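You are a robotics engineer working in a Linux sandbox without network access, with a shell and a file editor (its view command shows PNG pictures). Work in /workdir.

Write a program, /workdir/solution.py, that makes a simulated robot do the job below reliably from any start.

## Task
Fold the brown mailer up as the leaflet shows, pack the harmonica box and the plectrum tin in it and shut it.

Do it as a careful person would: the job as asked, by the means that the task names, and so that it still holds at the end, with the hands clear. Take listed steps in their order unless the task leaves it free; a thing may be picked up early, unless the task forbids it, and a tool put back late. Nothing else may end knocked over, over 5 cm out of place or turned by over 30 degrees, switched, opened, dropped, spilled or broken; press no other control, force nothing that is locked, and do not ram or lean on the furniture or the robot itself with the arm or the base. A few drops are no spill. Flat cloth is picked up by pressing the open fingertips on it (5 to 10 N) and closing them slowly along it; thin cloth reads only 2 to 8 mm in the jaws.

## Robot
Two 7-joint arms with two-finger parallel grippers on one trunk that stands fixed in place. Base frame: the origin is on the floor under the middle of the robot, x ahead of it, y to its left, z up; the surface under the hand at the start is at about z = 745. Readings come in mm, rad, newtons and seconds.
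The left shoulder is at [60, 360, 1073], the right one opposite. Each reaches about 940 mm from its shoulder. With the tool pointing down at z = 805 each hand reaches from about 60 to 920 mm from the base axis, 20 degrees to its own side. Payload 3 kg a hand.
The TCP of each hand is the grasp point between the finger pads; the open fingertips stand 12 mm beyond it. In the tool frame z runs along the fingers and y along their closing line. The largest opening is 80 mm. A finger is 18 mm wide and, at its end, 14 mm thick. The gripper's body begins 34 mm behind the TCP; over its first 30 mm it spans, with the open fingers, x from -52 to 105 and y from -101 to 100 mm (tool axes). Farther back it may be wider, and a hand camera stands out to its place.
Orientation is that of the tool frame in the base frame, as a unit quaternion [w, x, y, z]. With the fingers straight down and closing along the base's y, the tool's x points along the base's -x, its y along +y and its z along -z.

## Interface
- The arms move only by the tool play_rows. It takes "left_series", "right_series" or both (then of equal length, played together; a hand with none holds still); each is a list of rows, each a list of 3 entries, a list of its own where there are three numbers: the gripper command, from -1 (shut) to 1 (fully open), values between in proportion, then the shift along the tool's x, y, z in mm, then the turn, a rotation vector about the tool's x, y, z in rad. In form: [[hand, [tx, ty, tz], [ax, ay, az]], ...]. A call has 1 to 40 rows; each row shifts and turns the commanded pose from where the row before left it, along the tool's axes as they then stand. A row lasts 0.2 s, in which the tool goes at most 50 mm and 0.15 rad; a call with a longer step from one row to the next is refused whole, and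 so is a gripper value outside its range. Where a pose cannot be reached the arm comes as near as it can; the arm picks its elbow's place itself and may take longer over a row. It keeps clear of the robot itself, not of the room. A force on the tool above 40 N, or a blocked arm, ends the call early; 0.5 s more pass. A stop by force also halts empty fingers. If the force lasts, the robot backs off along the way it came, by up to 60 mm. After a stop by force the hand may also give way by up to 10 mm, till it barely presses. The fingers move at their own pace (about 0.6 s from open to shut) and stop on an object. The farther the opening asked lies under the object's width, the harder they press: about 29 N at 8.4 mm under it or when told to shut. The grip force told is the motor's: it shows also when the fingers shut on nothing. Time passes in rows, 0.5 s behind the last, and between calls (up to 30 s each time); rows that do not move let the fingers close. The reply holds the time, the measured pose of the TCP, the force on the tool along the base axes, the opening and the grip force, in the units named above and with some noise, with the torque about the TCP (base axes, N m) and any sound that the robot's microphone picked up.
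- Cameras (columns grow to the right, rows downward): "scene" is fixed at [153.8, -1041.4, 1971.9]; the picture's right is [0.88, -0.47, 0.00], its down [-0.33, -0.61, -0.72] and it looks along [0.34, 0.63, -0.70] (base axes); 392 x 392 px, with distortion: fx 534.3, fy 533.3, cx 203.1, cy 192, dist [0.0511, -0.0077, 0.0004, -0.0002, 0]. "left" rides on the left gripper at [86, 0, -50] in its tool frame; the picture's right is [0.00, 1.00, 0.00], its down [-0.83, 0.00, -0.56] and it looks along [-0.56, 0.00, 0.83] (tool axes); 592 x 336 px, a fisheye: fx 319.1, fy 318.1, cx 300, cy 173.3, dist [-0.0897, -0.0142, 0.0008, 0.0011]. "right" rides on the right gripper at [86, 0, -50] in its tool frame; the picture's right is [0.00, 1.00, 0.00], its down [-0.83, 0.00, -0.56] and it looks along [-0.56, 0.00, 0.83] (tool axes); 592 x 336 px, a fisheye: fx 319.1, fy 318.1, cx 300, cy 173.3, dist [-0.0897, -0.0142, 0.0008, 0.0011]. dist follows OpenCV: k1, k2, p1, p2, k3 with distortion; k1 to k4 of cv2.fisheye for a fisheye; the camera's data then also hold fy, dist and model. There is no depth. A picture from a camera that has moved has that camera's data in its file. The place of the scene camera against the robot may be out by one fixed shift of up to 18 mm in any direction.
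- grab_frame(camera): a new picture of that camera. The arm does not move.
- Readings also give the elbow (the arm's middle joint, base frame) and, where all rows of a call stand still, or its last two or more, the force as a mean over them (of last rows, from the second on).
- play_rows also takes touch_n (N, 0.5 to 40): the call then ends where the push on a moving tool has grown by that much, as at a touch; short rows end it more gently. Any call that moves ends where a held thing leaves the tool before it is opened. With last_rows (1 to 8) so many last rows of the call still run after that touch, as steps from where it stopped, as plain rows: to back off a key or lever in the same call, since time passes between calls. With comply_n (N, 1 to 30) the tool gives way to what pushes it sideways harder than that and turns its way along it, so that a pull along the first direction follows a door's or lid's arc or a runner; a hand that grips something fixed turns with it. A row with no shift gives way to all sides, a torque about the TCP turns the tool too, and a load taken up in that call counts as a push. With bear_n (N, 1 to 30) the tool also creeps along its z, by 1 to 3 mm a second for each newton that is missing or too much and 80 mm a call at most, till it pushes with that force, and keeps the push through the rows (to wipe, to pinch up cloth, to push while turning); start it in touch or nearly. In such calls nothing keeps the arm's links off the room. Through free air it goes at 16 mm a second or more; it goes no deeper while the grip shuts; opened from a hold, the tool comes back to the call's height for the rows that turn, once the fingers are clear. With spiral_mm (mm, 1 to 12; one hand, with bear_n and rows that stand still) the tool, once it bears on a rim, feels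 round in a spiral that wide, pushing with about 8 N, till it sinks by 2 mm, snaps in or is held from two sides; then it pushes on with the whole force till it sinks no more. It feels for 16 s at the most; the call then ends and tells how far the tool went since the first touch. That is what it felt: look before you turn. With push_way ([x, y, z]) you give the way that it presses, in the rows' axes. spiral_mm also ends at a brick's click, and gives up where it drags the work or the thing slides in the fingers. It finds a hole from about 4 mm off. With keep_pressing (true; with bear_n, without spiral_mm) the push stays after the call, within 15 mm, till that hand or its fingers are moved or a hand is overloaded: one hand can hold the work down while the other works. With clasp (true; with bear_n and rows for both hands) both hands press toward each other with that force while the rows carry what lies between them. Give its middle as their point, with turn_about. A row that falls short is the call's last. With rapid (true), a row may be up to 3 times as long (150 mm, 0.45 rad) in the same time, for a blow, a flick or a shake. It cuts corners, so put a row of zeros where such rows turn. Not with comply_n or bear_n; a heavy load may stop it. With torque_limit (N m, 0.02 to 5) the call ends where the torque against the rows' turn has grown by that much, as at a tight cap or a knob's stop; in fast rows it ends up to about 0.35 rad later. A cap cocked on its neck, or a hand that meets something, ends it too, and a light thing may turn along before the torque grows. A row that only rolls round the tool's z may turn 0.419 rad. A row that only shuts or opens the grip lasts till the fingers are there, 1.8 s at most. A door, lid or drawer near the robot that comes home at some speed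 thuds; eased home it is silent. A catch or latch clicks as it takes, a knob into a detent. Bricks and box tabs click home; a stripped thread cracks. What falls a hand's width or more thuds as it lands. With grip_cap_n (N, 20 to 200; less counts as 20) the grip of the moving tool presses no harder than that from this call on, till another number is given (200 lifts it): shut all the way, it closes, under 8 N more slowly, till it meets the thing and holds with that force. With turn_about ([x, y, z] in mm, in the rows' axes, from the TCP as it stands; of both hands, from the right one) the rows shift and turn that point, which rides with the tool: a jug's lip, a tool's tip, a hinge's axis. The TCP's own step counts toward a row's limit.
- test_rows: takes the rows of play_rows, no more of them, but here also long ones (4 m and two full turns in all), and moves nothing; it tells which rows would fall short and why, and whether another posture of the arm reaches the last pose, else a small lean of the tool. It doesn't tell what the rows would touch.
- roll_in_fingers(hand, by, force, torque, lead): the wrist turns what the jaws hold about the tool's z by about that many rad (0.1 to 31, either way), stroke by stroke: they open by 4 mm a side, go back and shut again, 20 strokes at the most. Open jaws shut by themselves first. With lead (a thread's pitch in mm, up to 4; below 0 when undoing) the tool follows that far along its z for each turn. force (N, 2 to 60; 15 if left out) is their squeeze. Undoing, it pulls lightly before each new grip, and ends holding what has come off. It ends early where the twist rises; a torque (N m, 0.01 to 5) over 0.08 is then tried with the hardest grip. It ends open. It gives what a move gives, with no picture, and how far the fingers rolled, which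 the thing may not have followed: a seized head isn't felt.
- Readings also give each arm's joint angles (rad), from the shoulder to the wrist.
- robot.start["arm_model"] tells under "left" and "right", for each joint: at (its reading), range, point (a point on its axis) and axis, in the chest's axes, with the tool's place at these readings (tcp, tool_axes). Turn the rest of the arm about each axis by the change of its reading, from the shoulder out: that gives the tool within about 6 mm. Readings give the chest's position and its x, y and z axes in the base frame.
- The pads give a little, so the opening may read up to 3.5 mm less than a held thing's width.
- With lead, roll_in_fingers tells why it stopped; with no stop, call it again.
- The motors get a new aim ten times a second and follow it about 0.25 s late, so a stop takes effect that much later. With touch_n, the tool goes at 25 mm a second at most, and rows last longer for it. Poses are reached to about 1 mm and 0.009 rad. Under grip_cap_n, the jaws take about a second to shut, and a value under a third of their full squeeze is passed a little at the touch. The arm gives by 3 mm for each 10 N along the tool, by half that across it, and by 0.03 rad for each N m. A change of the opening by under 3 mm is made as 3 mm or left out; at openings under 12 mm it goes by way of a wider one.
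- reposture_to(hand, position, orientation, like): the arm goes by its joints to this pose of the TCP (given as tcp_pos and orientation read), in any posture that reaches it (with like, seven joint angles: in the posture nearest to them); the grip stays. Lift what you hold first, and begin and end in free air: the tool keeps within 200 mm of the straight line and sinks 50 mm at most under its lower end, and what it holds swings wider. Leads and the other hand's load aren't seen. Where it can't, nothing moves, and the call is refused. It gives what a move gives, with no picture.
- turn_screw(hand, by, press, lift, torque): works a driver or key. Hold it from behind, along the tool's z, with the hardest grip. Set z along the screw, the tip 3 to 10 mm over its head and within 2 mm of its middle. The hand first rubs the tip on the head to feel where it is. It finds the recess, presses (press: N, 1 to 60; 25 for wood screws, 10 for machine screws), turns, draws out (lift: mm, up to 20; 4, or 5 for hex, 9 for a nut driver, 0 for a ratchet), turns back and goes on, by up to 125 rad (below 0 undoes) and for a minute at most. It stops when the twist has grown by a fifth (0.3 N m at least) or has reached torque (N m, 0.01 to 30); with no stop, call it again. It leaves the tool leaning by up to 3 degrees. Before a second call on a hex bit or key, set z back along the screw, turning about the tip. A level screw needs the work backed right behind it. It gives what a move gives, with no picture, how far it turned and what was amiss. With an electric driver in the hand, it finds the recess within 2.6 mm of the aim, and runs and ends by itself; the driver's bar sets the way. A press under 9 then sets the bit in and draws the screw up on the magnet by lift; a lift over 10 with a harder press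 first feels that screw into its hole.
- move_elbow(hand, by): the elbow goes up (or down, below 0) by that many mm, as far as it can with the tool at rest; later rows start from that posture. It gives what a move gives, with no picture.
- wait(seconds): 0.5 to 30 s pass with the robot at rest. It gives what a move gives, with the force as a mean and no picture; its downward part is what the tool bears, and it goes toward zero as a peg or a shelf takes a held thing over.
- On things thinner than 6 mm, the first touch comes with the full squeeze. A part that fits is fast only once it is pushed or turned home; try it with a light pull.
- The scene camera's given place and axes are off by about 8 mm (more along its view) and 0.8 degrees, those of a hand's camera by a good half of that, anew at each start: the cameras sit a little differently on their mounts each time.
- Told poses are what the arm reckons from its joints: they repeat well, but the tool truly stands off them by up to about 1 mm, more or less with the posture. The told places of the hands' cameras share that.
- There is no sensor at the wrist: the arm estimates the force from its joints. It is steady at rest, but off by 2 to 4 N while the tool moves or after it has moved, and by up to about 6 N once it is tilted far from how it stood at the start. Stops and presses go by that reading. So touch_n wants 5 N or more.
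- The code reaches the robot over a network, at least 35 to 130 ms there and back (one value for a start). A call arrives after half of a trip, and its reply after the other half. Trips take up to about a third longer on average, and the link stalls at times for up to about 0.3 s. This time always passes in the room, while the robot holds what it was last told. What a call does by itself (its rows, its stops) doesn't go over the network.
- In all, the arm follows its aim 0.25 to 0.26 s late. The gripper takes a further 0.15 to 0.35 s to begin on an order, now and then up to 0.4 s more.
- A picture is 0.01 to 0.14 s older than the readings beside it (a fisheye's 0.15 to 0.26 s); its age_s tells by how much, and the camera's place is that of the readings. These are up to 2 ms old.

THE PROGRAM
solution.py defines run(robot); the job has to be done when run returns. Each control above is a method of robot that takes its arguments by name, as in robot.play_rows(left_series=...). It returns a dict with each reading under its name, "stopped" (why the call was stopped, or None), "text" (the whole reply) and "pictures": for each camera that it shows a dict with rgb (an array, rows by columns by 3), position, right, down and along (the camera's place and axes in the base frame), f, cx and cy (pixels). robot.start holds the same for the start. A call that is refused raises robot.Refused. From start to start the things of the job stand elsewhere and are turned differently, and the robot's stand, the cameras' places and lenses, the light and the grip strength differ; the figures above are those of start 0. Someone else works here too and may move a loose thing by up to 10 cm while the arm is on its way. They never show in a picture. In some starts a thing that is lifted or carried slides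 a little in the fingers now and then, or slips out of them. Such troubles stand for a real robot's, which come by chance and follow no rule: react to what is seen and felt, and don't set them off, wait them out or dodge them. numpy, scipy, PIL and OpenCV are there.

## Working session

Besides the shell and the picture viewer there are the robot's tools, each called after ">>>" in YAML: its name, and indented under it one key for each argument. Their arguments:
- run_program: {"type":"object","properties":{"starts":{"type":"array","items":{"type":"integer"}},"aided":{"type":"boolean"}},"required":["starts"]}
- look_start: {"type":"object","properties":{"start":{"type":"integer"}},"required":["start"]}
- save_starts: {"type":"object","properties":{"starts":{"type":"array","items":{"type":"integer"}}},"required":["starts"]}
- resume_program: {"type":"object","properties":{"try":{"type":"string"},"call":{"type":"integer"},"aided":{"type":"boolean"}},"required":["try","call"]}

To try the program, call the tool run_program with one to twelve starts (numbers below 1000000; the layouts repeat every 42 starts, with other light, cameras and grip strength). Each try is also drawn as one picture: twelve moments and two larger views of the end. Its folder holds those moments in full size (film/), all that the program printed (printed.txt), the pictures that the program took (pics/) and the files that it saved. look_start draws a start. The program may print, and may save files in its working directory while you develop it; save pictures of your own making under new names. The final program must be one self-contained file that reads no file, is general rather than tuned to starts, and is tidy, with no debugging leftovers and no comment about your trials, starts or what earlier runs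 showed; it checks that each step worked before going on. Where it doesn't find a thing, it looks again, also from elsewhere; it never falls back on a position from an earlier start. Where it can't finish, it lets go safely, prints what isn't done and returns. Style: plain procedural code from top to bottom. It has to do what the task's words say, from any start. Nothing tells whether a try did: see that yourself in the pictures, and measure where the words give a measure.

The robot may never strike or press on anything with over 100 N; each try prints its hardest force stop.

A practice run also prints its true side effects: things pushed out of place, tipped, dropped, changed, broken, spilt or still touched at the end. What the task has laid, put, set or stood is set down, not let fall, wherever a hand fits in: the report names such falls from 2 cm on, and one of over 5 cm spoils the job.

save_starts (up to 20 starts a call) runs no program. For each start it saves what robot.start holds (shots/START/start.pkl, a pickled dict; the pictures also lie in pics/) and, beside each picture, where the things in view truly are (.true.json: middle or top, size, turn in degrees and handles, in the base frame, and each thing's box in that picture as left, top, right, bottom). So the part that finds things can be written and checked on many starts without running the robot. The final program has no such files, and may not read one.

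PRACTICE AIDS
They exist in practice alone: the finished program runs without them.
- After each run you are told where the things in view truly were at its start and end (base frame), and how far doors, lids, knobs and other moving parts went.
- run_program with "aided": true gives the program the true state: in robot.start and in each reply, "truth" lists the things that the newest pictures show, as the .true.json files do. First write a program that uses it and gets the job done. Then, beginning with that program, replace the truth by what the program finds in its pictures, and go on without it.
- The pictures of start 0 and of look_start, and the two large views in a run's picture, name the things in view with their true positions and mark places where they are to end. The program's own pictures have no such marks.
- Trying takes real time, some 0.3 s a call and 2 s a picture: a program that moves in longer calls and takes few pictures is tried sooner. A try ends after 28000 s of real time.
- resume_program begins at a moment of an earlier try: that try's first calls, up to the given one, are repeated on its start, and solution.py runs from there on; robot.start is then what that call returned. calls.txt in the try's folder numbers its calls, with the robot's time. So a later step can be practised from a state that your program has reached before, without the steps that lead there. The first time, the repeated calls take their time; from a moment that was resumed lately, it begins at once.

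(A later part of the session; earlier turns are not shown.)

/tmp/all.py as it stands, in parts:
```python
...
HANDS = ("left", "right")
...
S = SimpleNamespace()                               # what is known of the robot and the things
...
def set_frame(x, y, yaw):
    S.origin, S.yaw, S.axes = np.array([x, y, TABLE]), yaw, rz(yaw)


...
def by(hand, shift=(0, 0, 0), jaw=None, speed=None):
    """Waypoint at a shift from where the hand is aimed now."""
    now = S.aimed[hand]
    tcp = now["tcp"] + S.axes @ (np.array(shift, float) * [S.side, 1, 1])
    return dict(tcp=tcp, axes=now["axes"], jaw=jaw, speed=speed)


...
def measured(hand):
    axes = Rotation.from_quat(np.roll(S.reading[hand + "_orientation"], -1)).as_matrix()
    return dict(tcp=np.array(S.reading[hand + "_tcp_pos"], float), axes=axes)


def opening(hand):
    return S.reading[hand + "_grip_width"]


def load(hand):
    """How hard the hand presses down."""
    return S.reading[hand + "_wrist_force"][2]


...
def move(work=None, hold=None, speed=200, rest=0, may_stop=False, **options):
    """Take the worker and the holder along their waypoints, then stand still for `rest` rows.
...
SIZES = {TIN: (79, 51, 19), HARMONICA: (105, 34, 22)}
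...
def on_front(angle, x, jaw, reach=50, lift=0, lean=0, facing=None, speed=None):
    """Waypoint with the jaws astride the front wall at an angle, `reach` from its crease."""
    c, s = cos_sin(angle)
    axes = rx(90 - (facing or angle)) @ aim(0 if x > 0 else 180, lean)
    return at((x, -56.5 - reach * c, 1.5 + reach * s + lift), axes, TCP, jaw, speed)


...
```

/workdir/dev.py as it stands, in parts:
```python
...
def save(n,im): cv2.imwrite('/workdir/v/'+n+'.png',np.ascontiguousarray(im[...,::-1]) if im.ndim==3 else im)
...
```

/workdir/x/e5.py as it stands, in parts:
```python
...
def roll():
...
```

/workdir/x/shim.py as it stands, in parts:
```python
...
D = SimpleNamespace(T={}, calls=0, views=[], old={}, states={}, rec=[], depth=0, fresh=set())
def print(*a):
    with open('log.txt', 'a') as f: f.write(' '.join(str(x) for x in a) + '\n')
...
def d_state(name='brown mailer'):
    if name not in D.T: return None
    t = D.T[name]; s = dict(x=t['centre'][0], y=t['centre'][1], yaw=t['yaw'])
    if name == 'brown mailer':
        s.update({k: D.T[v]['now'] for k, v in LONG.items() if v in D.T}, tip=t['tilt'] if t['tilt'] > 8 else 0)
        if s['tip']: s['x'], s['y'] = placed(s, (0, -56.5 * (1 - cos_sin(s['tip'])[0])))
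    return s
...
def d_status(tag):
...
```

View /workdir/v/a.png

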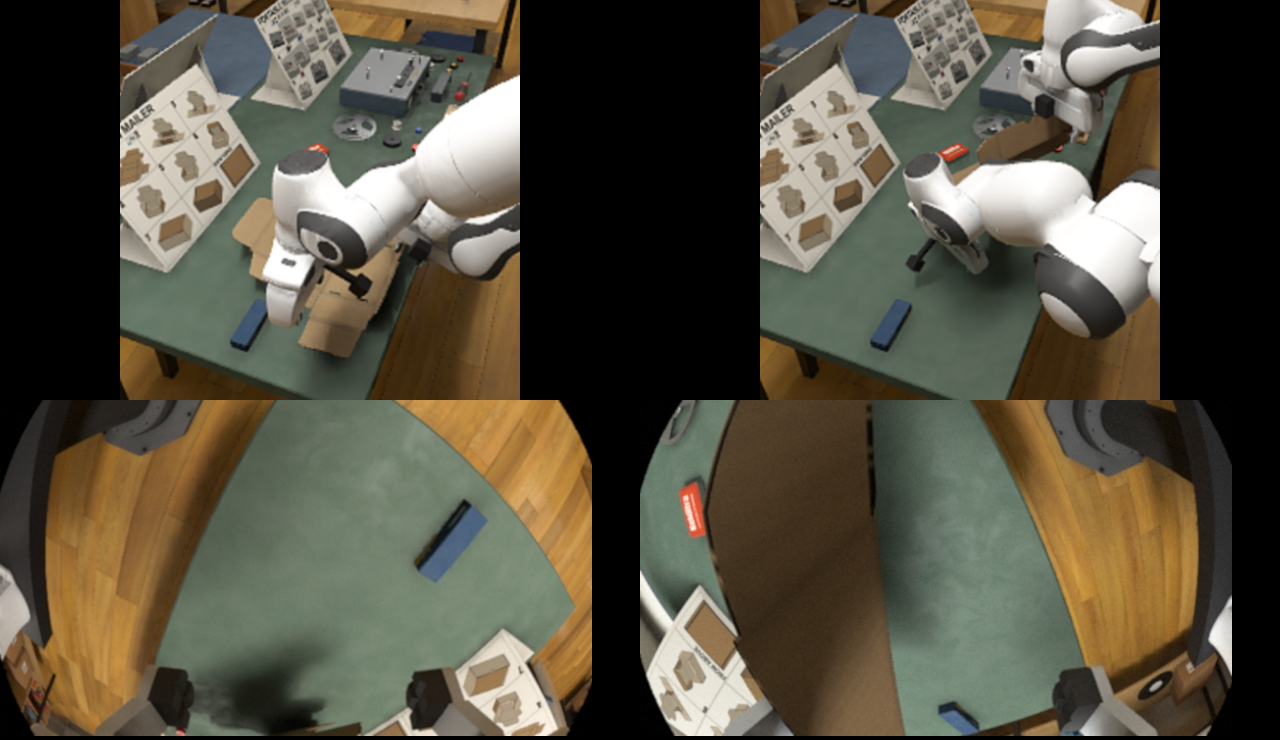

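```bash
cd /workdir; python3 - <<'E'
import pickle,numpy as np,glob
from scipy.spatial.transform import Rotation as Rot
np.set_printoptions(suppress=True,precision=2,linewidth=200)
for s,a,b in (('106',41,47),('86',53,59),('72',52,58)):
    rec=pickle.load(open('runs/042_start%s/rec.pkl'%s,'rb')); print(s)
    for e in rec:
        if a<=e['call']<=b:
            r=e['r']; F=e['T']['front wall']; R=Rot.from_quat(np.roll(r['right_orientation'],-1)).as_matrix()
            print(e['call'],r['right_grip_width'],r['right_gripper_force'],np.array(r['right_wrist_force']),np.array(r['right_wrist_torque']),'F centre in tool',R.T@(np.array(F['centre'])-r['right_tcp_pos']),F['now'],e['T']['brown mailer']['tilt'])
print(F)
E
grep -n "def front" -A 22 x/s*.py | head -60
```

```text
106
41 60.1 0.0 [-0.2 -1.   0.6] [-0.04 -0.02  0.15] F centre in tool [-39.91 -14.22  13.42] 1.2 24
42 2.6 24.6 [-1.6 -0.4  1.7] [-0.01 -0.53  0.06] F centre in tool [-39.49  -0.25  16.37] 43.9 12
43 2.6 25.1 [-0.4 -0.8  1.1] [-0.21 -0.43  0.03] F centre in tool [-40.15  -0.55  17.09] 86.1 3
44 2.6 25.2 [-0.9 -1.   3.2] [-0.06 -0.32  0.25] F centre in tool [-40.2   -0.15  16.4 ] 122.5 2
45 2.6 25.0 [0.7 0.2 0.2] [ 0.   -0.08  0.14] F centre in tool [-41.31   0.35  16.52] 64.7 2
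46 39.6 0.1 [ 0.6 -0.2  0.2] [ 0.01 -0.07  0.14] F centre in tool [-41.27 -17.13  16.41] 64.3 5
47 39.6 0.1 [-0.8 -1.7 -1.2] [ 0.01 -0.27  0.14] F centre in tool [-41.64 -16.11  16.41] 56.1 41
86
53 59.8 0.1 [-1.   0.3  1.1] [ 0.02 -0.21  0.04] F centre in tool [-40.95 -14.25  13.04] 1.2 23
54 2.9 39.1 [-0.8 -0.1  2. ] [ 0.02 -0.46 -0.12] F centre in tool [-40.55  -0.2   17.06] 46.5 10
55 2.9 38.7 [-1.9  2.9  2.5] [-0.46 -0.32 -0.15] F centre in tool [-40.55   0.18  17.09] 85.9 3
56 2.6 38.9 [-1.8  5.1 -1.5] [-0.72 -0.09  0.16] F centre in tool [-40.53  -0.13  17.  ] 121.9 2
57 2.6 39.2 [-0.1  1.1  2.5] [-0.01  0.   -0.15] F centre in tool [-40.91   0.99  16.8 ] 64.4 2
58 39.5 0.0 [-0.2  1.2  2.2] [ 0.08  0.03 -0.12] F centre in tool [-41.03 -16.55  16.77] 63.9 5
59 39.5 0.0 [-1.4  3.2  0.6] [-0.22 -0.17 -0.1 ] F centre in tool [-176.28   96.43  142.24] 63.9 0
72
52 60.1 0.0 [ 0.1 -0.9  1. ] [-0.06 -0.07 -0.08] F centre in tool [-41.72  -8.58  17.3 ] 1.2 21
53 2.7 33.3 [ 0.8 -0.4  3. ] [ 0.   -0.43 -0.09] F centre in tool [-41.51  -0.24  17.37] 45.3 11
54 2.7 32.9 [-2.   0.1  2.5] [ 0.02 -0.36 -0.09] F centre in tool [-41.7    0.12  17.2 ] 86.4 3
55 2.7 33.3 [ 0.  -1.2  4.5] [ 0.24 -0.32 -0.05] F centre in tool [-41.67   0.19  17.52] 122.6 2
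56 2.7 33.2 [ 0.6 -0.2  1.9] [-0.06 -0.2  -0.07] F centre in tool [-42.53   0.19  18.51] 64.8 1
57 39.8 0.0 [ 0.3 -0.3  1. ] [ 0.04 -0.18 -0.05] F centre in tool [-42.3    3.78  20.18] 61.5 0
58 39.8 0.1 [-0.4  0.1  1. ] [ 0.07 -0.15 -0.17] F centre in tool [-170.52  110.3   152.49] 61.5 0
{'name': 'brown mailer front wall', 'centre': [397.0, 65.0, 774.0], 'moves': 'turns', 'axis': [0.01, 1.0, 0.0], 'pivot': [412.0, 65.0, 746.0], 'now': 61.5, 'shut_open': [90.0, 0.0]}
x/s1.py:21:def front():
x/s1.py-22-    H = ori(-90); b = ang('B'); c, s = cs(b); p = A([40, 56.5 - 163 * c, 1.5 + 163 * s]); R = rx(32) @ ori(0); u = -R[:, 2]
x/s1.py-23-    def Q(d, g, v=None): return W(p + u * d, R, (0, 0, 0), g=g, v=v)
x/s1.py-24-    move([W([-40, 100, 60], H, g=80), W([-40, 98, 45 * np.tan(np.radians(b)) + 14], H), W([-40, 102, 4.5], H, v=40), W([-40, 102, 60], H), W([-200, 60, 120], H)], [W([220, 0, 190], ori(-45)), W([120, -120, 190], ori(0, 0, 20)), Q(70, 60)], say='tipped')
x/s1.py-25-    move(right=[Q(0, 60, 80)], say='in'); move(right=Q(0, 0), hold=4, say='grip')
x/s1.py-26-    move(right=[wall(62, 40, 0, dz=6), wall(75, 40, 0, dz=3), wall(90, 40, 0, dz=3)], v=80, hold=1, say='F90')
x/s1.py-27-    move(right=[wall(t, 40, 0, dz=3) for t in (105, 115, 125)], v=100, hold=1, say='F125')
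x/s1.py-28-    move(right=[wall(t, 40, 0, dz=2) for t in (105, 85, 66)], v=150)
x/s1.py-29-    move(right=wall(66, 40, 40, dz=2), hold=3, say='open')
x/s1.py-30-    move(right=[wall(66, 40, 40, 110), W([200, -60, 170], ori(-30))], say='F off'); need('F', 55, 75)
x/s1.py-31-def flap_hold(**other):
x/s1.py-32-    press('left', [[-200, 0, 110], [-195, 0, 40]], ori(180, 15), g=70, **other)
x/s1.py-33-def over_b():
x/s1.py-34-    t0 = ang('B') - 7
x/s1.py-35-    flap_hold(right=[W([260, 100, 200], ori(-90)), peg(t0, 120, 30), peg(t0, 100)])
x/s1.py-36-    move(right=peg(t0), v=60, say='under')
x/s1.py-37-    for ts in ((35, 50, 65, 80, 95, 110), (125, 140), (146,), (152,)):
x/s1.py-38-        move(right=[peg(t, v=150) for t in ts], hold=1, say='to %d' % ts[-1])
x/s1.py-39-    move(right=[peg(t) for t in (140, 125, 110, 95, 80, 65)] + [peg(65, 170)], hold=1, say='B off'); need('B', 60, 105)
x/s1.py-40-def ear_pose(side, th, e, r, o, d=38, off=0, v=None):
x/s1.py-41-    c, s = cs(th); w = A([0, side * c, s]); m = A([0, -side * s, c]); c, s = cs(e); u = A([c, 0, 0]) + s * m; n = c * m - A([s, 0, 0]); R = ori(*o)
x/s1.py-42-    V = A([[x, y, 12] for x in (-8.8, 8.8) for y in (-40, -53.2)]) @ R.T; h = V @ n; k = np.average(V, 0, np.exp((h - h.max()) / 2))
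x/s1.py-43-    p = A([85, side * 56.5, 1.5]) + r * w + d * u - k + n * (k @ n - h.max() - 1.5 - off)
```

```bash
cd /workdir; cat >> x/shim.py <<'E'
def d_adopt(call, frame=None, jaw=None):
    D.calls = call; S.aimed = {h: measured(h) for h in HANDS}; S.jaw = {h: opening(h) for h in HANDS}; S.jaw.update(jaw or {})
    S.robot.grab_frame(camera='scene'); S.mailer = d_state(); set_frame(*(frame or (S.mailer['x'], S.mailer['y'], S.mailer['yaw'])))
    for k in SIZES: S.items[k] = d_state(k) or S.items[k]
def d_rel(tag, panel='front wall', h='right'):
    S.robot.grab_frame(camera=h); m = measured(h); t = D.T[panel]
    print(d_status(tag), 'w%.1f' % opening(h), m['axes'].T @ (np.array(t['centre']) - m['tcp']), t['now'])
E
cat > x/e.py <<'E'
def fold_end_walls():
    d_adopt(41, (571, -29, -90))
    d_rel('before')
    move(by('right', jaw=0), rest=4); d_rel('shut')
    move(by('right', jaw=16), rest=4); d_rel('open')
    move(by('right', jaw=0), rest=4); d_rel('shut')
    move([on_front(62, 40, 0, lift=6), on_front(75, 40, 0, lift=3), on_front(90, 40, 0, lift=3)], speed=80, rest=1); d_rel('90')
    move([on_front(angle, 40, 0, lift=3) for angle in (105, 115, 125)], speed=100, rest=1); d_rel('125')
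    move([on_front(angle, 40, 0, lift=2) for angle in (105, 85, 66)], speed=150); d_rel('66')
    move(by('right', jaw=16), rest=4); d_rel('open')
    move(by('right', jaw=40), rest=4); d_rel('open')
    raise RuntimeError('end')
E
./mk truth extra=x/e.py resume=042_start106:1
```

```text
resume 042_start106 call 6
```

>>> resume_program:
  try: "runs/042_start106"
  call: 41
  aided: true

```text
start 106: the program ran to its end; ended at 102 s after 18 calls; force stops 0; side effects: none; picture: runs/043_start106/film.png
truly, at the start (base frame, mm): brown mailer middle [632.0, -165.0, 746.0], turned -104.0 degrees; harmonica box middle [794.0, 163.0, 756.0], turned 38.0 degrees; brown mailer inside top [636.0, -166.0, 748.0], turned -104.0 degrees; plectrum tin middle [845.0, -377.0, 754.0], turned -116.0 degrees; reel nut middle [590.0, -505.0, 752.0], turned -90.0 degrees; brown mailer right inner wall middle [587.0, -349.0, 746.0], turned to 0.0 degrees (shut 90.0, open 0.0); brown mailer right wall top middle [595.0, -315.0, 746.0], turned to 0.0 degrees (shut 90.0, open 0.0); playback head middle [540.0, -585.0, 765.0], turned -90.0 degrees; reel table middle [665.0, -520.0, 752.0], turned -90.0 degrees; brown mailer right outer wall middle [604.0, -282.0, 746.0], turned to -0.0 degrees (shut 90.0, open 0.0); brown mailer right front ear middle [522.0, -251.0, 746.0], turned to -0.0 degrees (shut 90.0, open 0.0); erase head middle [540.0, -625.0, 765.0], turned -90.0 degrees; roller cap middle [610.0, -600.0, 751.0], turned -90.0 degrees; brown mailer right back ear middle [690.0, -292.0, 746.0], turned to 0.0 degrees (shut 90.0, open 0.0); guide roller middle [675.0, -600.0, 754.0], turned -90.0 degrees; record head middle [540.0, -665.0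, 765.0], turned -90.0 degrees
truly, at the end (base frame, mm): brown mailer middle [568.0, -27.0, 746.0], turned -90.0 degrees; harmonica box middle [732.0, 188.0, 756.0], turned -90.0 degrees; brown mailer inside top [572.0, -27.0, 748.0], turned -90.0 degrees; plectrum tin middle [845.0, -377.0, 754.0], turned -116.0 degrees; brown mailer front wall middle [496.0, -28.0, 774.0], turned to 60.8 degrees (shut 90.0, open 0.0); brown mailer right front ear middle [497.0, -138.0, 773.0], turned to 0.0 degrees (shut 90.0, open 0.0); brown mailer right outer wall middle [568.0, -147.0, 747.0], turned to 0.6 degrees (shut 90.0, open 0.0); brown mailer right wall top middle [568.0, -182.0, 747.0], turned to 0.1 degrees (shut 90.0, open 0.0); brown mailer left front ear middle [496.0, 82.0, 773.0], turned to 0.0 degrees (shut 90.0, open 0.0); brown mailer left inner wall middle [567.0, 162.0, 747.0], turned to 0.0 degrees (shut 90.0, open 0.0); brown mailer left wall top middle [567.0, 127.0, 747.0], turned to 0.0 degrees (shut 90.0, open 0.0); brown mailer back wall middle [654.0, -27.0, 759.0], turned to 22.7 degrees (shut 90.0, open 0.0); brown mailer right inner wall middle [569.0, -217.0, 748.0], turned to 0.0 degrees (shut 90.0, open 0.0); brown mailer right back ear middle [653.0, -137.0, 758.0], turned to 0.1 degrees (shut 90.0, open 0.0); brown mailer left back ear middle [652.0, 83.0, 758.0], turned to 0.0 degrees (shut 90.0, open 0.0); brown mailer left outer wall middle [568.0, 93.0, 747.0], turned to 0.1 degrees (shut 90.0, open 0.0)
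truly, parts that move: brown mailer right inner wall turns from 90 (shut) to 0 (open) degrees: 0 at the start, 0 to 0 on the way, 0 at the end; brown mailer right wall top turns from 90 (shut) to 0 (open) degrees: 0 at the start, 0 to 0.1 on the way, 0.1 at the end; brown mailer right outer wall turns from 90 (shut) to 0 (open) degrees: -0 at the start, -0 to 0.6 on the way, 0.6 at the end; brown mailer right front ear turns from 90 (shut) to 0 (open) degrees: -0 at the start, -0 to -0 on the way, 0 at the end; brown mailer right back ear turns from 90 (shut) to 0 (open) degrees: 0 at the start, 0 to 0.1 on the way, 0.1 at the end; brown mailer front wall turns from 90 (shut) to 0 (open) degrees: 0 at the start, -8.4 to 120.5 on the way, 60.8 at the end; brown mailer left front ear turns from 90 (shut) to 0 (open) degrees: -0 at the start, -0 to -0 on the way, 0 at the end; brown mailer back wall turns from 90 (shut) to 0 (open) degrees: -0 at the start, -4.4 to 24.7 on the way, 22.7 at the end
```

```bash
cd /workdir; ./lg | cut -c1-200
```

```text
== /workdir/runs/043_start106
#### step 1 fold_end_walls from call 6
43 84s before > B=23 M0,6,24 y0 t24 w60.1 [-40.  -14.   13.5] 1.2
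45 87s shut |r w3.0 > F=44 M0,-11,13 y0 t12 w3.0 [-39.5  -0.1  16.4] 43.8
47 89s open > F=18 M-1,-3,19 y1 t19 w15.8 [-39.6  -5.5  11.6] 18.1
49 91s shut |r w3.0 > F=44 M-1,-14,14 y0 t13 w3.0 [-40.2  -0.3  12.7] 43.7
51 93s 90 |r w3.0 > F=85 M0,0,5 y0 t5 w3.0 [-40.4   0.2  12.7] 84.6
53 95s 125 |r w3.0 > F=120 M0,3,4 y0 t4 w3.0 [-40.9   0.4  12.8] 120.5
55 98s 66 |r w3.0 > F=63 M-2,-3,4 y0 t3 w3.0 [-40.8   0.4  13.5] 62.9
57 100s open M-2,-3,1 y0 t1 w15.8 [-40.8   4.6  18.2] 60.9
59 101s open M-2,-3,0 y0 t0 w39.9 [-40.8   5.8  18.8] 60.8
59 101s FAILED end M-2,-3,0 y0 t0
fold_end_walls:1374 < run:1478
```

```bash
cd /workdir; cat > x/e.py <<'E'
def fold_end_walls():
    d_adopt(42, (571, -29, -90), dict(right=0))
    d_rel('before')
    move(by('right', jaw=40), rest=4); d_rel('open')
    for i in range(5):
        move(by('right', jaw=0), rest=4); d_rel('shut')
        move(by('right', jaw=60), rest=4); d_rel('open')
    raise RuntimeError('end')
E
./mk truth extra=x/e.py resume=042_start106:1
```

```text
resume 042_start106 call 6
```

>>> resume_program:
  try: "runs/042_start106"
  call: 42
  aided: true

```text
start 106: the program ran to its end; ended at 113 s after 24 calls; force stops 0; side effects: none; picture: runs/044_start106/film.png
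truly, at the start (base frame, mm): brown mailer middle [632.0, -165.0, 746.0], turned -104.0 degrees; harmonica box middle [794.0, 163.0, 756.0], turned 38.0 degrees; brown mailer inside top [636.0, -166.0, 748.0], turned -104.0 degrees; plectrum tin middle [845.0, -377.0, 754.0], turned -116.0 degrees; reel nut middle [590.0, -505.0, 752.0], turned -90.0 degrees; brown mailer right inner wall middle [587.0, -349.0, 746.0], turned to 0.0 degrees (shut 90.0, open 0.0); brown mailer right wall top middle [595.0, -315.0, 746.0], turned to 0.0 degrees (shut 90.0, open 0.0); playback head middle [540.0, -585.0, 765.0], turned -90.0 degrees; reel table middle [665.0, -520.0, 752.0], turned -90.0 degrees; brown mailer right outer wall middle [604.0, -282.0, 746.0], turned to -0.0 degrees (shut 90.0, open 0.0); brown mailer right front ear middle [522.0, -251.0, 746.0], turned to -0.0 degrees (shut 90.0, open 0.0); erase head middle [540.0, -625.0, 765.0], turned -90.0 degrees; roller cap middle [610.0, -600.0, 751.0], turned -90.0 degrees; brown mailer right back ear middle [690.0, -292.0, 746.0], turned to 0.0 degrees (shut 90.0, open 0.0); guide roller middle [675.0, -600.0, 754.0], turned -90.0 degrees; record head middle [540.0, -665.0, 765.0], turned -90.0 degrees
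truly, at the end (base frame, mm): brown mailer middle [550.0, -27.0, 768.0], turned -90.0 degrees; harmonica box middle [732.0, 188.0, 756.0], turned -90.0 degrees; brown mailer inside top [554.0, -27.0, 768.0], turned -90.0 degrees; plectrum tin middle [845.0, -377.0, 754.0], turned -116.0 degrees; brown mailer front wall middle [475.0, -27.0, 811.0], turned to 21.3 degrees (shut 90.0, open 0.0); brown mailer right front ear middle [476.0, -137.0, 810.0], turned to 0.0 degrees (shut 90.0, open 0.0); brown mailer right outer wall middle [551.0, -147.0, 768.0], turned to 0.1 degrees (shut 90.0, open 0.0); brown mailer right wall top middle [551.0, -182.0, 768.0], turned to 0.1 degrees (shut 90.0, open 0.0); brown mailer left inner wall middle [549.0, 162.0, 769.0], turned to 0.0 degrees (shut 90.0, open 0.0); brown mailer left front ear middle [475.0, 83.0, 810.0], turned to 0.0 degrees (shut 90.0, open 0.0); brown mailer left wall top middle [550.0, 128.0, 768.0], turned to 0.0 degrees (shut 90.0, open 0.0); brown mailer right inner wall middle [551.0, -216.0, 768.0], turned to 0.0 degrees (shut 90.0, open 0.0); brown mailer left outer wall middle [550.0, 93.0, 768.0], turned to 0.2 degrees (shut 90.0, open 0.0); brown mailer back wall middle [634.0, -27.0, 747.0], turned to 22.2 degrees (shut 90.0, open 0.0); brown mailer right back ear middle [633.0, -137.0, 747.0], turned to 0.1 degrees (shut 90.0, open 0.0); brown mailer left back ear middle [632.0, 83.0, 747.0], turned to 0.0 degrees (shut 90.0, open 0.0)
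truly, parts that move: brown mailer right inner wall turns from 90 (shut) to 0 (open) degrees: 0 at the start, 0 to 0 on the way, 0 at the end; brown mailer right wall top turns from 90 (shut) to 0 (open) degrees: 0 at the start, 0 to 0.1 on the way, 0.1 at the end; brown mailer right outer wall turns from 90 (shut) to 0 (open) degrees: -0 at the start, -0 to 0.2 on the way, 0.1 at the end; brown mailer right front ear turns from 90 (shut) to 0 (open) degrees: -0 at the start, -0 to -0 on the way, 0 at the end; brown mailer right back ear turns from 90 (shut) to 0 (open) degrees: 0 at the start, 0 to 0.1 on the way, 0.1 at the end; brown mailer front wall turns from 90 (shut) to 0 (open) degrees: 1.2 at the start, 1.2 to 44 on the way, 21.3 at the end; brown mailer left inner wall turns from 90 (shut) to 0 (open) degrees: 0 at the start, 0 to 0 on the way, 0 at the end; brown mailer left wall top turns from 90 (shut) to 0 (open) degrees: 0 at the start, 0 to 0 on the way, 0 at the end
```

```bash
cd /workdir; ./lg | cut -c1-200
```

```text
== /workdir/runs/044_start106
#### step 1 fold_end_walls from call 6
44 86s before |r w2.6 > F=44 B=22 M0,-11,12 y0 t12 w2.6 [-39.5  -0.4  16.1] 44.0
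46 88s open > F=19 M-1,-2,22 y0 t22 w39.6 [-40.4 -13.4   6.9] 18.6
48 91s shut |r w3.0 > F=43 M-2,-15,14 y0 t14 w3.0 [-40.2  -0.3  11.1] 43.0
50 93s open > F=20 M-2,-9,22 y0 t22 w59.4 [-41.   -8.8   3.2] 19.9
52 96s shut |r w3.0 > F=41 M-1,-18,16 y0 t16 w3.0 [-41.6  -0.2   7.4] 41.4
54 98s open > F=20 M-2,-14,22 y0 t22 w59.4 [-41.   -2.7   1.6] 20.0
56 100s shut |r w3.0 > F=39 M-1,-22,19 y0 t18 w3.0 [-41.9   0.    0.4] 38.8
58 103s open > F=20 M-2,-21,22 y0 t22 w60.4 [-42.1   1.7  -2.3] 20.2
60 105s shut |r w5.6 > F=26 M-2,-22,22 y0 t21 w5.6 [-42.    1.4  -2.9] 25.7
62 108s open > F=21 M-2,-21,22 y0 t22 w60.1 [-41.9   1.3  -3.2] 21.1
64 110s shut |r w6.9 M-2,-21,22 y0 t22 w6.9 [-41.9   1.5  -3.2] 21.3
66 113s open M-2,-21,22 y0 t22 w59.7 [-41.5   1.5  -3.1] 21.3
66 113s FAILED end M-2,-21,22 y0 t22
fold_end_walls:1370 < run:1474
```

```bash
cd /workdir; cat > x/e.py <<'E'
def fold_end_walls():
    d_adopt(45, (571, -29, -90), dict(right=0))
    d_rel('before')
    for j in (14, 26, 40):
        move(by('right', jaw=j), rest=4); d_rel('open')
    move(by('right', (0, -8, 18)), speed=30, rest=2); d_rel('up')
    move(by('right', (0, 8, -18)), speed=30, rest=2); d_rel('down')
    move(by('right', jaw=0), rest=4); d_rel('shut')
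    move(by('right', jaw=40), rest=4); d_rel('open')
    raise RuntimeError('end')
E
./mk truth extra=x/e.py resume=042_start106:1
```

```text
resume 042_start106 call 6
```

>>> resume_program:
  try: "runs/042_start106"
  call: 45
  aided: true

```text
start 106: the program ran to its end; ended at 107 s after 16 calls; force stops 0; side effects: none; picture: runs/045_start106/film.png
truly, at the start (base frame, mm): brown mailer middle [632.0, -165.0, 746.0], turned -104.0 degrees; harmonica box middle [794.0, 163.0, 756.0], turned 38.0 degrees; brown mailer inside top [636.0, -166.0, 748.0], turned -104.0 degrees; plectrum tin middle [845.0, -377.0, 754.0], turned -116.0 degrees; reel nut middle [590.0, -505.0, 752.0], turned -90.0 degrees; brown mailer right inner wall middle [587.0, -349.0, 746.0], turned to 0.0 degrees (shut 90.0, open 0.0); brown mailer right wall top middle [595.0, -315.0, 746.0], turned to 0.0 degrees (shut 90.0, open 0.0); playback head middle [540.0, -585.0, 765.0], turned -90.0 degrees; reel table middle [665.0, -520.0, 752.0], turned -90.0 degrees; brown mailer right outer wall middle [604.0, -282.0, 746.0], turned to -0.0 degrees (shut 90.0, open 0.0); brown mailer right front ear middle [522.0, -251.0, 746.0], turned to -0.0 degrees (shut 90.0, open 0.0); erase head middle [540.0, -625.0, 765.0], turned -90.0 degrees; roller cap middle [610.0, -600.0, 751.0], turned -90.0 degrees; brown mailer right back ear middle [690.0, -292.0, 746.0], turned to 0.0 degrees (shut 90.0, open 0.0); guide roller middle [675.0, -600.0, 754.0], turned -90.0 degrees; record head middle [540.0, -665.0, 765.0], turned -90.0 degrees
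truly, at the end (base frame, mm): brown mailer middle [570.0, -28.0, 747.0], turned -90.0 degrees; harmonica box middle [732.0, 188.0, 756.0], turned -90.0 degrees; brown mailer inside top [574.0, -28.0, 748.0], turned -90.0 degrees; plectrum tin middle [845.0, -377.0, 754.0], turned -116.0 degrees; brown mailer front wall middle [499.0, -28.0, 774.0], turned to 61.5 degrees (shut 90.0, open 0.0); brown mailer right front ear middle [499.0, -138.0, 773.0], turned to 0.0 degrees (shut 90.0, open 0.0); brown mailer right outer wall middle [570.0, -148.0, 747.0], turned to 0.6 degrees (shut 90.0, open 0.0); brown mailer right wall top middle [570.0, -183.0, 747.0], turned to 0.1 degrees (shut 90.0, open 0.0); brown mailer left front ear middle [499.0, 82.0, 773.0], turned to 0.0 degrees (shut 90.0, open 0.0); brown mailer left inner wall middle [570.0, 161.0, 747.0], turned to 0.0 degrees (shut 90.0, open 0.0); brown mailer left wall top middle [570.0, 127.0, 747.0], turned to 0.0 degrees (shut 90.0, open 0.0); brown mailer back wall middle [656.0, -28.0, 759.0], turned to 22.6 degrees (shut 90.0, open 0.0); brown mailer right inner wall middle [570.0, -217.0, 748.0], turned to 0.0 degrees (shut 90.0, open 0.0); brown mailer right back ear middle [655.0, -138.0, 758.0], turned to 0.1 degrees (shut 90.0, open 0.0); brown mailer left back ear middle [654.0, 82.0, 758.0], turned to 0.0 degrees (shut 90.0, open 0.0); brown mailer left outer wall middle [570.0, 92.0, 747.0], turned to -0.0 degrees (shut 90.0, open 0.0)
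truly, parts that move: brown mailer right inner wall turns from 90 (shut) to 0 (open) degrees: 0 at the start, 0 to 0 on the way, 0 at the end; brown mailer right wall top turns from 90 (shut) to 0 (open) degrees: 0 at the start, 0 to 0.1 on the way, 0.1 at the end; brown mailer right outer wall turns from 90 (shut) to 0 (open) degrees: -0 at the start, -0 to 0.7 on the way, 0.6 at the end; brown mailer right front ear turns from 90 (shut) to 0 (open) degrees: -0 at the start, -0 to -0 on the way, 0 at the end; brown mailer right back ear turns from 90 (shut) to 0 (open) degrees: 0 at the start, 0 to 0.1 on the way, 0.1 at the end; brown mailer front wall turns from 90 (shut) to 0 (open) degrees: 1.2 at the start, 1.2 to 122.5 on the way, 61.5 at the end; brown mailer left inner wall turns from 90 (shut) to 0 (open) degrees: 0 at the start, 0 to 0 on the way, 0 at the end; brown mailer left wall top turns from 90 (shut) to 0 (open) degrees: 0 at the start, 0 to 0 on the way, 0 at the end
```

```bash
cd /workdir; ./lg | cut -c1-200; ls runs/045*/pics
```

```text
== /workdir/runs/045_start106
#### step 1 fold_end_walls from call 6
47 93s before |r w2.6 > F=65 B=23 M-1,-1,3 y0 t2 w2.6 [-41.4   0.4  16.5] 64.7
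49 95s open M-1,4,3 y0 t3 w13.5 [-41.4  -5.1  16.5] 64.6
51 97s open M-1,9,5 y0 t4 w25.7 [-41.  -10.4  16.7] 63.9
53 99s open M-1,14,6 y0 t5 w39.6 [-40.9 -17.2  16.4] 63.6
55 101s up > F=58 M-1,3,14 y0 t14 w39.6 [-40.9 -16.6  16.5] 57.9
57 103s down > F=62 M-2,15,6 y0 t5 w39.6 [-40.6 -18.   16.8] 61.5
59 105s shut |r w2.6 M-1,0,3 y0 t2 w2.6 [-40.7   0.1  16.1] 63.8
61 107s open w39.6 [-40.8   4.1  20. ] 61.5
61 107s FAILED end
fold_end_walls:1372 < run:1476


062_scene.json
062_scene.png
063_right.json
063_right.png
065_right.json
065_right.png
067_right.json
067_right.png
070_right.json
070_right.png
072_right.json
072_right.png
074_right.json
074_right.png
077_right.json
077_right.png
079_right.json
079_right.png
```

```bash
cd /workdir; python3 - <<'E'
from PIL import Image
d='runs/045_start106/pics/'
ims=[Image.open(d+f+'_right.png').convert('RGB').crop((150,186,450,336)).resize((600,300),Image.LANCZOS) for f in ('063','067','070','079')]
W=Image.new('RGB',(1200,600))
for i,im in enumerate(ims): W.paste(im,(600*(i%2),300*(i//2)))
W.save('v/a.png')
E
```

```text
(no output)
```

View /workdir/v/a.png

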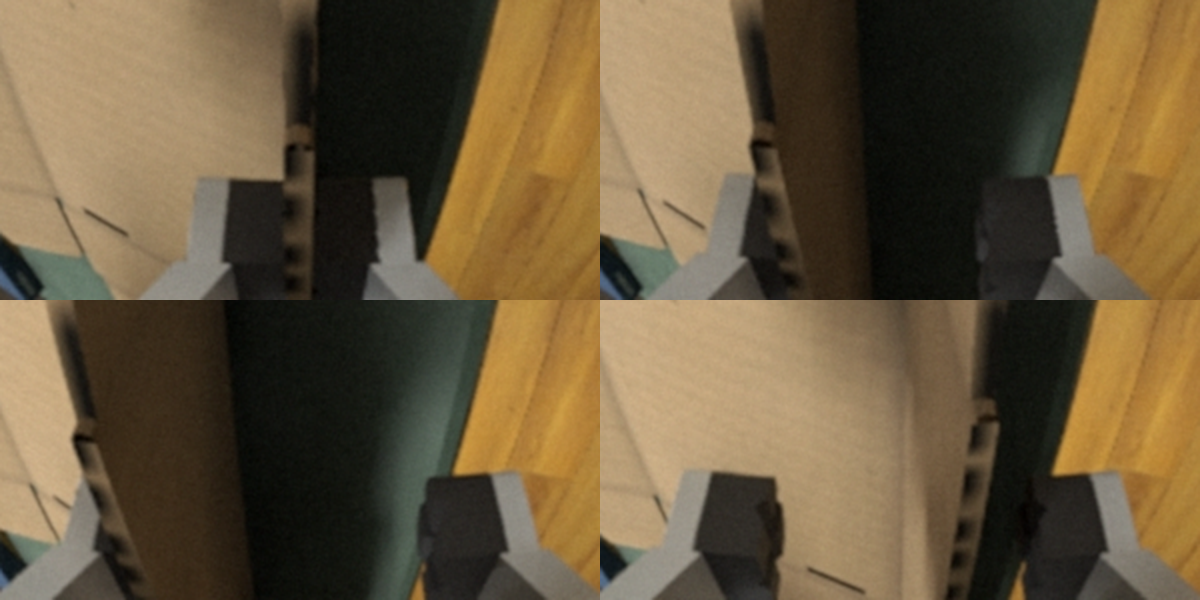

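```bash
cd /workdir; cat > x/e.py <<'E'
def stuck(tag):
    w = opening('right'); move(by('right', jaw=36), rest=4)
    S.robot.grab_frame(camera='right'); m = measured('right'); t = D.T['front wall']; p = m['axes'].T @ (np.array(t['centre']) - m['tcp'])
    print(tag, 'w%.1f' % w, p, t['now'], D.T['brown mailer']['tilt']); return abs(p[1]) > 12
def fold_end_walls():
    d_adopt(45, (571, -29, -90), dict(right=0))
    for i in range(12):
        if i:
            m = D.T['brown mailer']; set_frame(*m['centre'][:2], m['yaw'])
            move(on_front(62, 40, 36), rest=1); move(by('right', jaw=0), rest=4)
            move([on_front(angle, 40, 0, lift=3) for angle in (75, 90, 105, 115, 125)], speed=100, rest=1)
            move([on_front(angle, 40, 0, lift=2) for angle in (105, 85, 66)], speed=150)
        if i % 3 == 0: move(on_front(61, 40, 0, lift=-1), speed=40, rest=2)
        if stuck('cycle %d' % i):
            for k in range(3):
                move(by('right', jaw=0), rest=4)
                if not stuck('   again'): break
    raise RuntimeError('end')
E
./mk truth extra=x/e.py resume=042_start106:1
```

```text
resume 042_start106 call 6
```

>>> resume_program:
  try: "runs/042_start106"
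  call: 45
  aided: true

```text
start 106: the program ran to its end; ended at 219 s after 76 calls; force stops 0; side effects: none; picture: runs/046_start106/film.png
truly, at the start (base frame, mm): brown mailer middle [632.0, -165.0, 746.0], turned -104.0 degrees; harmonica box middle [794.0, 163.0, 756.0], turned 38.0 degrees; brown mailer inside top [636.0, -166.0, 748.0], turned -104.0 degrees; plectrum tin middle [845.0, -377.0, 754.0], turned -116.0 degrees; reel nut middle [590.0, -505.0, 752.0], turned -90.0 degrees; brown mailer right inner wall middle [587.0, -349.0, 746.0], turned to 0.0 degrees (shut 90.0, open 0.0); brown mailer right wall top middle [595.0, -315.0, 746.0], turned to 0.0 degrees (shut 90.0, open 0.0); playback head middle [540.0, -585.0, 765.0], turned -90.0 degrees; reel table middle [665.0, -520.0, 752.0], turned -90.0 degrees; brown mailer right outer wall middle [604.0, -282.0, 746.0], turned to -0.0 degrees (shut 90.0, open 0.0); brown mailer right front ear middle [522.0, -251.0, 746.0], turned to -0.0 degrees (shut 90.0, open 0.0); erase head middle [540.0, -625.0, 765.0], turned -90.0 degrees; roller cap middle [610.0, -600.0, 751.0], turned -90.0 degrees; brown mailer right back ear middle [690.0, -292.0, 746.0], turned to 0.0 degrees (shut 90.0, open 0.0); guide roller middle [675.0, -600.0, 754.0], turned -90.0 degrees; record head middle [540.0, -665.0, 765.0], turned -90.0 degrees
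truly, at the end (base frame, mm): brown mailer middle [564.0, -16.0, 747.0], turned -91.0 degrees; harmonica box middle [732.0, 188.0, 756.0], turned -90.0 degrees; brown mailer inside top [568.0, -16.0, 748.0], turned -91.0 degrees; plectrum tin middle [845.0, -377.0, 754.0], turned -116.0 degrees; brown mailer front wall middle [495.0, -15.0, 775.0], turned to 65.8 degrees (shut 90.0, open 0.0); brown mailer right front ear middle [493.0, -125.0, 774.0], turned to 0.0 degrees (shut 90.0, open 0.0); brown mailer right outer wall middle [562.0, -136.0, 747.0], turned to 0.5 degrees (shut 90.0, open 0.0); brown mailer right wall top middle [561.0, -171.0, 747.0], turned to 0.1 degrees (shut 90.0, open 0.0); brown mailer left front ear middle [497.0, 95.0, 774.0], turned to 0.0 degrees (shut 90.0, open 0.0); brown mailer left inner wall middle [567.0, 173.0, 747.0], turned to -0.0 degrees (shut 90.0, open 0.0); brown mailer left wall top middle [566.0, 139.0, 747.0], turned to -0.0 degrees (shut 90.0, open 0.0); brown mailer back wall middle [650.0, -17.0, 759.0], turned to 22.5 degrees (shut 90.0, open 0.0); brown mailer right inner wall middle [561.0, -205.0, 747.0], turned to -0.0 degrees (shut 90.0, open 0.0); brown mailer left back ear middle [650.0, 93.0, 758.0], turned to 0.0 degrees (shut 90.0, open 0.0); brown mailer right back ear middle [646.0, -127.0, 758.0], turned to 0.0 degrees (shut 90.0, open 0.0); brown mailer left outer wall middle [566.0, 104.0, 747.0], turned to 0.0 degrees (shut 90.0, open 0.0)
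truly, parts that move: brown mailer right inner wall turns from 90 (shut) to 0 (open) degrees: 0 at the start, 0 to 0 on the way, -0 at the end; brown mailer right wall top turns from 90 (shut) to 0 (open) degrees: 0 at the start, 0 to 0.1 on the way, 0.1 at the end; brown mailer right outer wall turns from 90 (shut) to 0 (open) degrees: -0 at the start, -0 to 0.7 on the way, 0.5 at the end; brown mailer right front ear turns from 90 (shut) to 0 (open) degrees: -0 at the start, -0 to -0 on the way, 0 at the end; brown mailer right back ear turns from 90 (shut) to 0 (open) degrees: 0 at the start, 0 to 0.1 on the way, 0 at the end; brown mailer front wall turns from 90 (shut) to 0 (open) degrees: 1.2 at the start, 1.2 to 123.6 on the way, 65.8 at the end; brown mailer left inner wall turns from 90 (shut) to 0 (open) degrees: 0 at the start, 0 to 0 on the way, -0 at the end; brown mailer left wall top turns from 90 (shut) to 0 (open) degrees: 0 at the start, 0 to 0 on the way, -0 at the end
```

```bash
cd /workdir; ./lg | cut -c1-200
```

```text
== /workdir/runs/046_start106
#### step 1 fold_end_walls from call 6
cycle 0 w2.6 [-40.6 -15.3  16.3] 61.9 3
   again w2.6 [-40.7  -0.1  17. ] 61.0 0
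cycle 1 w3.0 [-40.7   0.4  20. ] 65.1 0
cycle 2 w3.0 [-40.5   0.4  20. ] 65.4 0
cycle 3 w3.0 [-41.   -0.2  18.4] 60.4 0
cycle 4 w3.0 [-40.5   0.4  20.2] 65.4 0
cycle 5 w3.0 [-41.4   0.8  19.5] 65.6 0
cycle 6 w3.0 [-42.    0.1  17.9] 60.4 0
cycle 7 w3.0 [-41.1   0.5  19.4] 65.7 0
cycle 8 w3.0 [-41.9   0.5  19.4] 65.6 0
cycle 9 w3.0 [-39.9  -1.   15.9] 60.3 0
cycle 10 w3.0 [-40.4   0.4  19.8] 65.6 0
cycle 11 w3.0 [-40.5   0.1  19. ] 65.8 0
121 219s FAILED end > F=66 B=22
fold_end_walls:1380 < run:1484
```

```bash
cd /workdir; cat > x/e.py <<'E'
def fold_end_walls():
    d_adopt(57, None, dict(right=0))
    d_rel('before')
    move(by('right', jaw=14), rest=4); d_rel('open')
    move(by('right', jaw=0), rest=4); d_rel('shut')
    move(by('right', jaw=36), rest=4); d_rel('open')
    move(by('right', jaw=0), rest=4); d_rel('shut')
    move(by('right', jaw=36), rest=4); d_rel('open')
    raise RuntimeError('end')
E
./mk truth extra=x/e.py resume=042_start86:1
```

```text
resume 042_start86 call 6
```

>>> resume_program:
  try: "runs/042_start86"
  call: 57
  aided: true

```text
start 86: the program ran to its end; ended at 129 s after 12 calls; force stops 0; side effects: none; picture: runs/047_start86/film.png
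truly, at the start (base frame, mm): brown mailer middle [567.0, -18.0, 746.0], turned -81.0 degrees; harmonica box middle [798.0, 248.0, 756.0], turned 63.0 degrees; brown mailer inside top [571.0, -17.0, 748.0], turned -81.0 degrees; plectrum tin middle [887.0, -199.0, 754.0], turned 26.0 degrees; brown mailer left inner wall middle [538.0, 169.0, 746.0], turned to 0.0 degrees (shut 90.0, open 0.0); brown mailer left wall top middle [543.0, 135.0, 746.0], turned to 0.0 degrees (shut 90.0, open 0.0); brown mailer right inner wall middle [596.0, -205.0, 746.0], turned to 0.0 degrees (shut 90.0, open 0.0); brown mailer left outer wall middle [549.0, 101.0, 746.0], turned to -0.0 degrees (shut 90.0, open 0.0); brown mailer right wall top middle [591.0, -171.0, 746.0], turned to 0.0 degrees (shut 90.0, open 0.0); brown mailer left back ear middle [636.0, 104.0, 746.0], turned to 0.0 degrees (shut 90.0, open 0.0); reel table middle [615.0, -420.0, 752.0], turned -90.0 degrees; reel nut middle [540.0, -405.0, 752.0], turned -90.0 degrees; brown mailer right outer wall middle [585.0, -136.0, 746.0], turned to -0.0 degrees (shut 90.0, open 0.0); brown mailer left front ear middle [465.0, 78.0, 746.0], turned to -0.0 degrees (shut 90.0, open 0.0); brown mailer right back ear middle [669.0, -113.0, 746.0], turned to 0.0 degrees (shut 90.0, open 0.0); brown mailer left lid wing middle [725.0, 108.0, 746.0], turned to 0.0 degrees (shut 90.0, open 0.0)
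truly, at the end (base frame, mm): brown mailer middle [522.0, 2.0, 747.0], turned -91.0 degrees; harmonica box middle [680.0, 239.0, 756.0], turned -90.0 degrees; brown mailer inside top [526.0, 2.0, 748.0], turned -91.0 degrees; plectrum tin middle [688.0, -287.0, 754.0], turned 90.0 degrees; brown mailer front wall middle [451.0, 3.0, 774.0], turned to 62.1 degrees (shut 90.0, open 0.0); brown mailer right front ear middle [450.0, -107.0, 773.0], turned to 0.0 degrees (shut 90.0, open 0.0); brown mailer right outer wall middle [520.0, -118.0, 747.0], turned to 0.4 degrees (shut 90.0, open 0.0); brown mailer right wall top middle [519.0, -153.0, 747.0], turned to 0.0 degrees (shut 90.0, open 0.0); brown mailer left front ear middle [453.0, 113.0, 773.0], turned to 0.0 degrees (shut 90.0, open 0.0); brown mailer left inner wall middle [524.0, 191.0, 747.0], turned to 0.0 degrees (shut 90.0, open 0.0); brown mailer left wall top middle [524.0, 157.0, 747.0], turned to 0.0 degrees (shut 90.0, open 0.0); brown mailer back wall middle [608.0, 1.0, 758.0], turned to 21.6 degrees (shut 90.0, open 0.0); brown mailer right inner wall middle [519.0, -187.0, 747.0], turned to 0.0 degrees (shut 90.0, open 0.0); brown mailer right back ear middle [605.0, -109.0, 758.0], turned to 0.6 degrees (shut 90.0, open 0.0); brown mailer left back ear middle [608.0, 111.0, 758.0], turned to 0.0 degrees (shut 90.0, open 0.0); brown mailer left outer wall middle [523.0, 122.0, 747.0], turned to 0.2 degrees (shut 90.0, open 0.0)
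truly, parts that move: brown mailer left inner wall turns from 90 (shut) to 0 (open) degrees: 0 at the start, 0 to 0 on the way, 0 at the end; brown mailer left wall top turns from 90 (shut) to 0 (open) degrees: 0 at the start, 0 to 0 on the way, 0 at the end; brown mailer right inner wall turns from 90 (shut) to 0 (open) degrees: 0 at the start, 0 to 0 on the way, 0 at the end; brown mailer left outer wall turns from 90 (shut) to 0 (open) degrees: -0 at the start, -0 to 0.2 on the way, 0.2 at the end; brown mailer right wall top turns from 90 (shut) to 0 (open) degrees: 0 at the start, 0 to 0 on the way, 0 at the end; brown mailer left back ear turns from 90 (shut) to 0 (open) degrees: 0 at the start, 0 to 0 on the way, 0 at the end; brown mailer right outer wall turns from 90 (shut) to 0 (open) degrees: -0 at the start, -0 to 0.7 on the way, 0.4 at the end; brown mailer left front ear turns from 90 (shut) to 0 (open) degrees: -0 at the start, -0 to -0 on the way, 0 at the end
```

```bash
cd /workdir; ./lg | cut -c1-200; ./rc 042_start72 100 120; cat runs/037*/log.txt | head -30
```

```text
== /workdir/runs/047_start86
#### step 1 fold_end_walls from call 6
59 117s before |r w2.6 > F=64 B=22 w2.6 [-40.9   1.   16.8] 64.4
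61 120s open M1,4,3 y0 t3 w13.5 [-40.9  -4.5  16.8] 63.8
63 122s shut |r w2.9 w2.9 [-40.8   0.5  18.1] 64.8
65 124s open w35.9 [-40.7   3.6  20. ] 62.1
67 126s shut |r w2.9 w2.9 [-40.8   0.9  19. ] 64.9
69 128s open w35.9 [-40.7   2.8  20.5] 62.1
69 128s FAILED end
fold_end_walls:1371 < run:1475


frame [472.  65. 745.] -90.0
101 237s l(-60,-60,27)w10 r(197,-2,5)w70 F2,-2,19 M0,1,1 y-90 t0 lbe=89 rbe=89 lfe=79 rfe=78 F=76 B=54 L=6
102 238s l(-60,-60,21)w10 r(197,-2,5)w70 F3,-2,19 M0,1,2 y-90 t0 
103 240s l(-60,-58,22)w3 r(197,-2,5)w70 F3,-2,18 M0,1,2 y-90 t0 F=81
104 244s l(-59,-58,22)w3 r(282,-3,150)w70 M1,0,2 y-91 t0 
106 251s l(-59,-58,22)w3 r(38,48,240)w80 M1,0,2 y-91 t0 B=90
107 253s l(-60,-56,22)w3 F1,2,9 r(38,48,240)w80 M0,-1,2 y-91 t0 F=91
108 256s l(-60,-56,22)w3 F1,1,9 r(263,-4,180)w80 M0,-1,2 y-91 t0 B=84
109 259s l(-60,-56,22)w3 F1,1,8 r(192,-33,250)w80 M0,-1,2 y-91 t0 
112 265s l(-66,-55,28)w3 r(242,-9,32)w0 M-2,0,24 y-91 t15 lo=15 B=72
113 266s l(-66,-55,28)w3 r(215,-8,23)w0 M-2,0,24 y-91 t15 ro=-2
114 268s l(-60,-55,22)w3 F-4,1,7 r(215,-8,23)w0 M0,0,2 y-91 t0 ri=8 lbe=87 rt=8 ro=11 lo=1
115 270s l(-60,-55,22)w3 F-2,2,7 r(103,-6,111)w0 M0,0,2 y-90 t0 ro=84 rfe=89
116 272s l(-60,-55,22)w3 F-2,1,7 r(123,-4,99)w46 M0,0,2 y-91 t0 ri=5 rt=5
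117 275s l(-60,-55,22)w3 F-2,1,6 r(70,1,37)w42 F0,-1,8 M0,0,1 y-90 t0 ri=95 rbe=92 rt=39 ro=90
118 277s l(-60,-56,22)w3 F-1,1,6 r(72,0,36)w36 F-5,1,12 M0,0,1 y-90 t0 ri=107 rbe=89 rt=33
119 279s l(-59,-55,22)w3 r(75,0,36)w32 F-9,1,17 M1,0,1 y-91 t0 ri=112
120 280s l(-58,-56,22)w3 F4,1,5 r(76,-1,36)w32 F-15,-1,18 M2,-1,1 y-91 t0 
0 235s tilt |l F0,-3,0 |r F1,1,6 w2.9 > F=91 B=88 lfe=78 lbe=87 rbe=90 ro=90 rt=84 ri=95 L=6 M3,1,22 y0 t14
1 236s under |l F-3,-3,1 > lo=-3 M3,1,22 y0 t14
2 238s down |r F5,-3,6 w2.9 > lo=10 lt=11 li=10
3 239s up 45 |l F-1,-2,0 > lfe=86 lo=35 M0,2,1 y0 t0
4 241s up 90 |l F-1,-2,0 > lfe=89 lbe=89 lo=85 lt=7 li=6
#### end roll_up -1 t=241.3 F=91 B=88 lfe=89 lbe=89 rbe=90 lo=85 lt=7 li=6 ro=90 rt=84 ri=95 L=6
5 244s over 45 |l F-2,-1,2 > lo=90 lt=30 li=14
6 246s over 90 |l F-2,-2,2 > lt=75 li=11
7 248s over 120 |l F0,-2,2 elb255,-260 > lt=99 li=14
8 249s over 135 |l F0,-2,1 elb244,-260 > li=32
9 251s close 34 |l F1,-1,3 elb234,-260 > li=46
10 252s close 26 |l F1,-1,2 elb235,-260 > li=56
11 253s close 18 |l F3,-2,2 w21.8 elb236,-260 > lt=98 li=64
#### end roll_over -1 t=253.1 F=91 B=88 lfe=90 lbe=89 rbe=90 lo=89 lt=98 li=64 ro=90 rt=84 ri=95 L=6
12 256s lean |l F5,-1,4 e2,1,2 elb227,-260 > 
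13 258s pinch |l F1,-4,11 e1,1,3 w13.2 elb229,-260 > lt=72 li=108
14 260s upright |l F-2,-3,11 e-1,1,3 w9.4 > lt=71 li=109
   !! ['heard: click, click']
15 263s palm |l F-1,-3,17 e-1,2,6 w9.6 elb258,-261 > lt=81 li=99
16 266s off |l F0,-1,0 > L=4
#### end latch -1 t=265.7 F=91 B=89 lfe=90 lbe=90 rbe=90 lo=90 lt=81 li=98 ro=90 rt=84 ri=95 L=4
```

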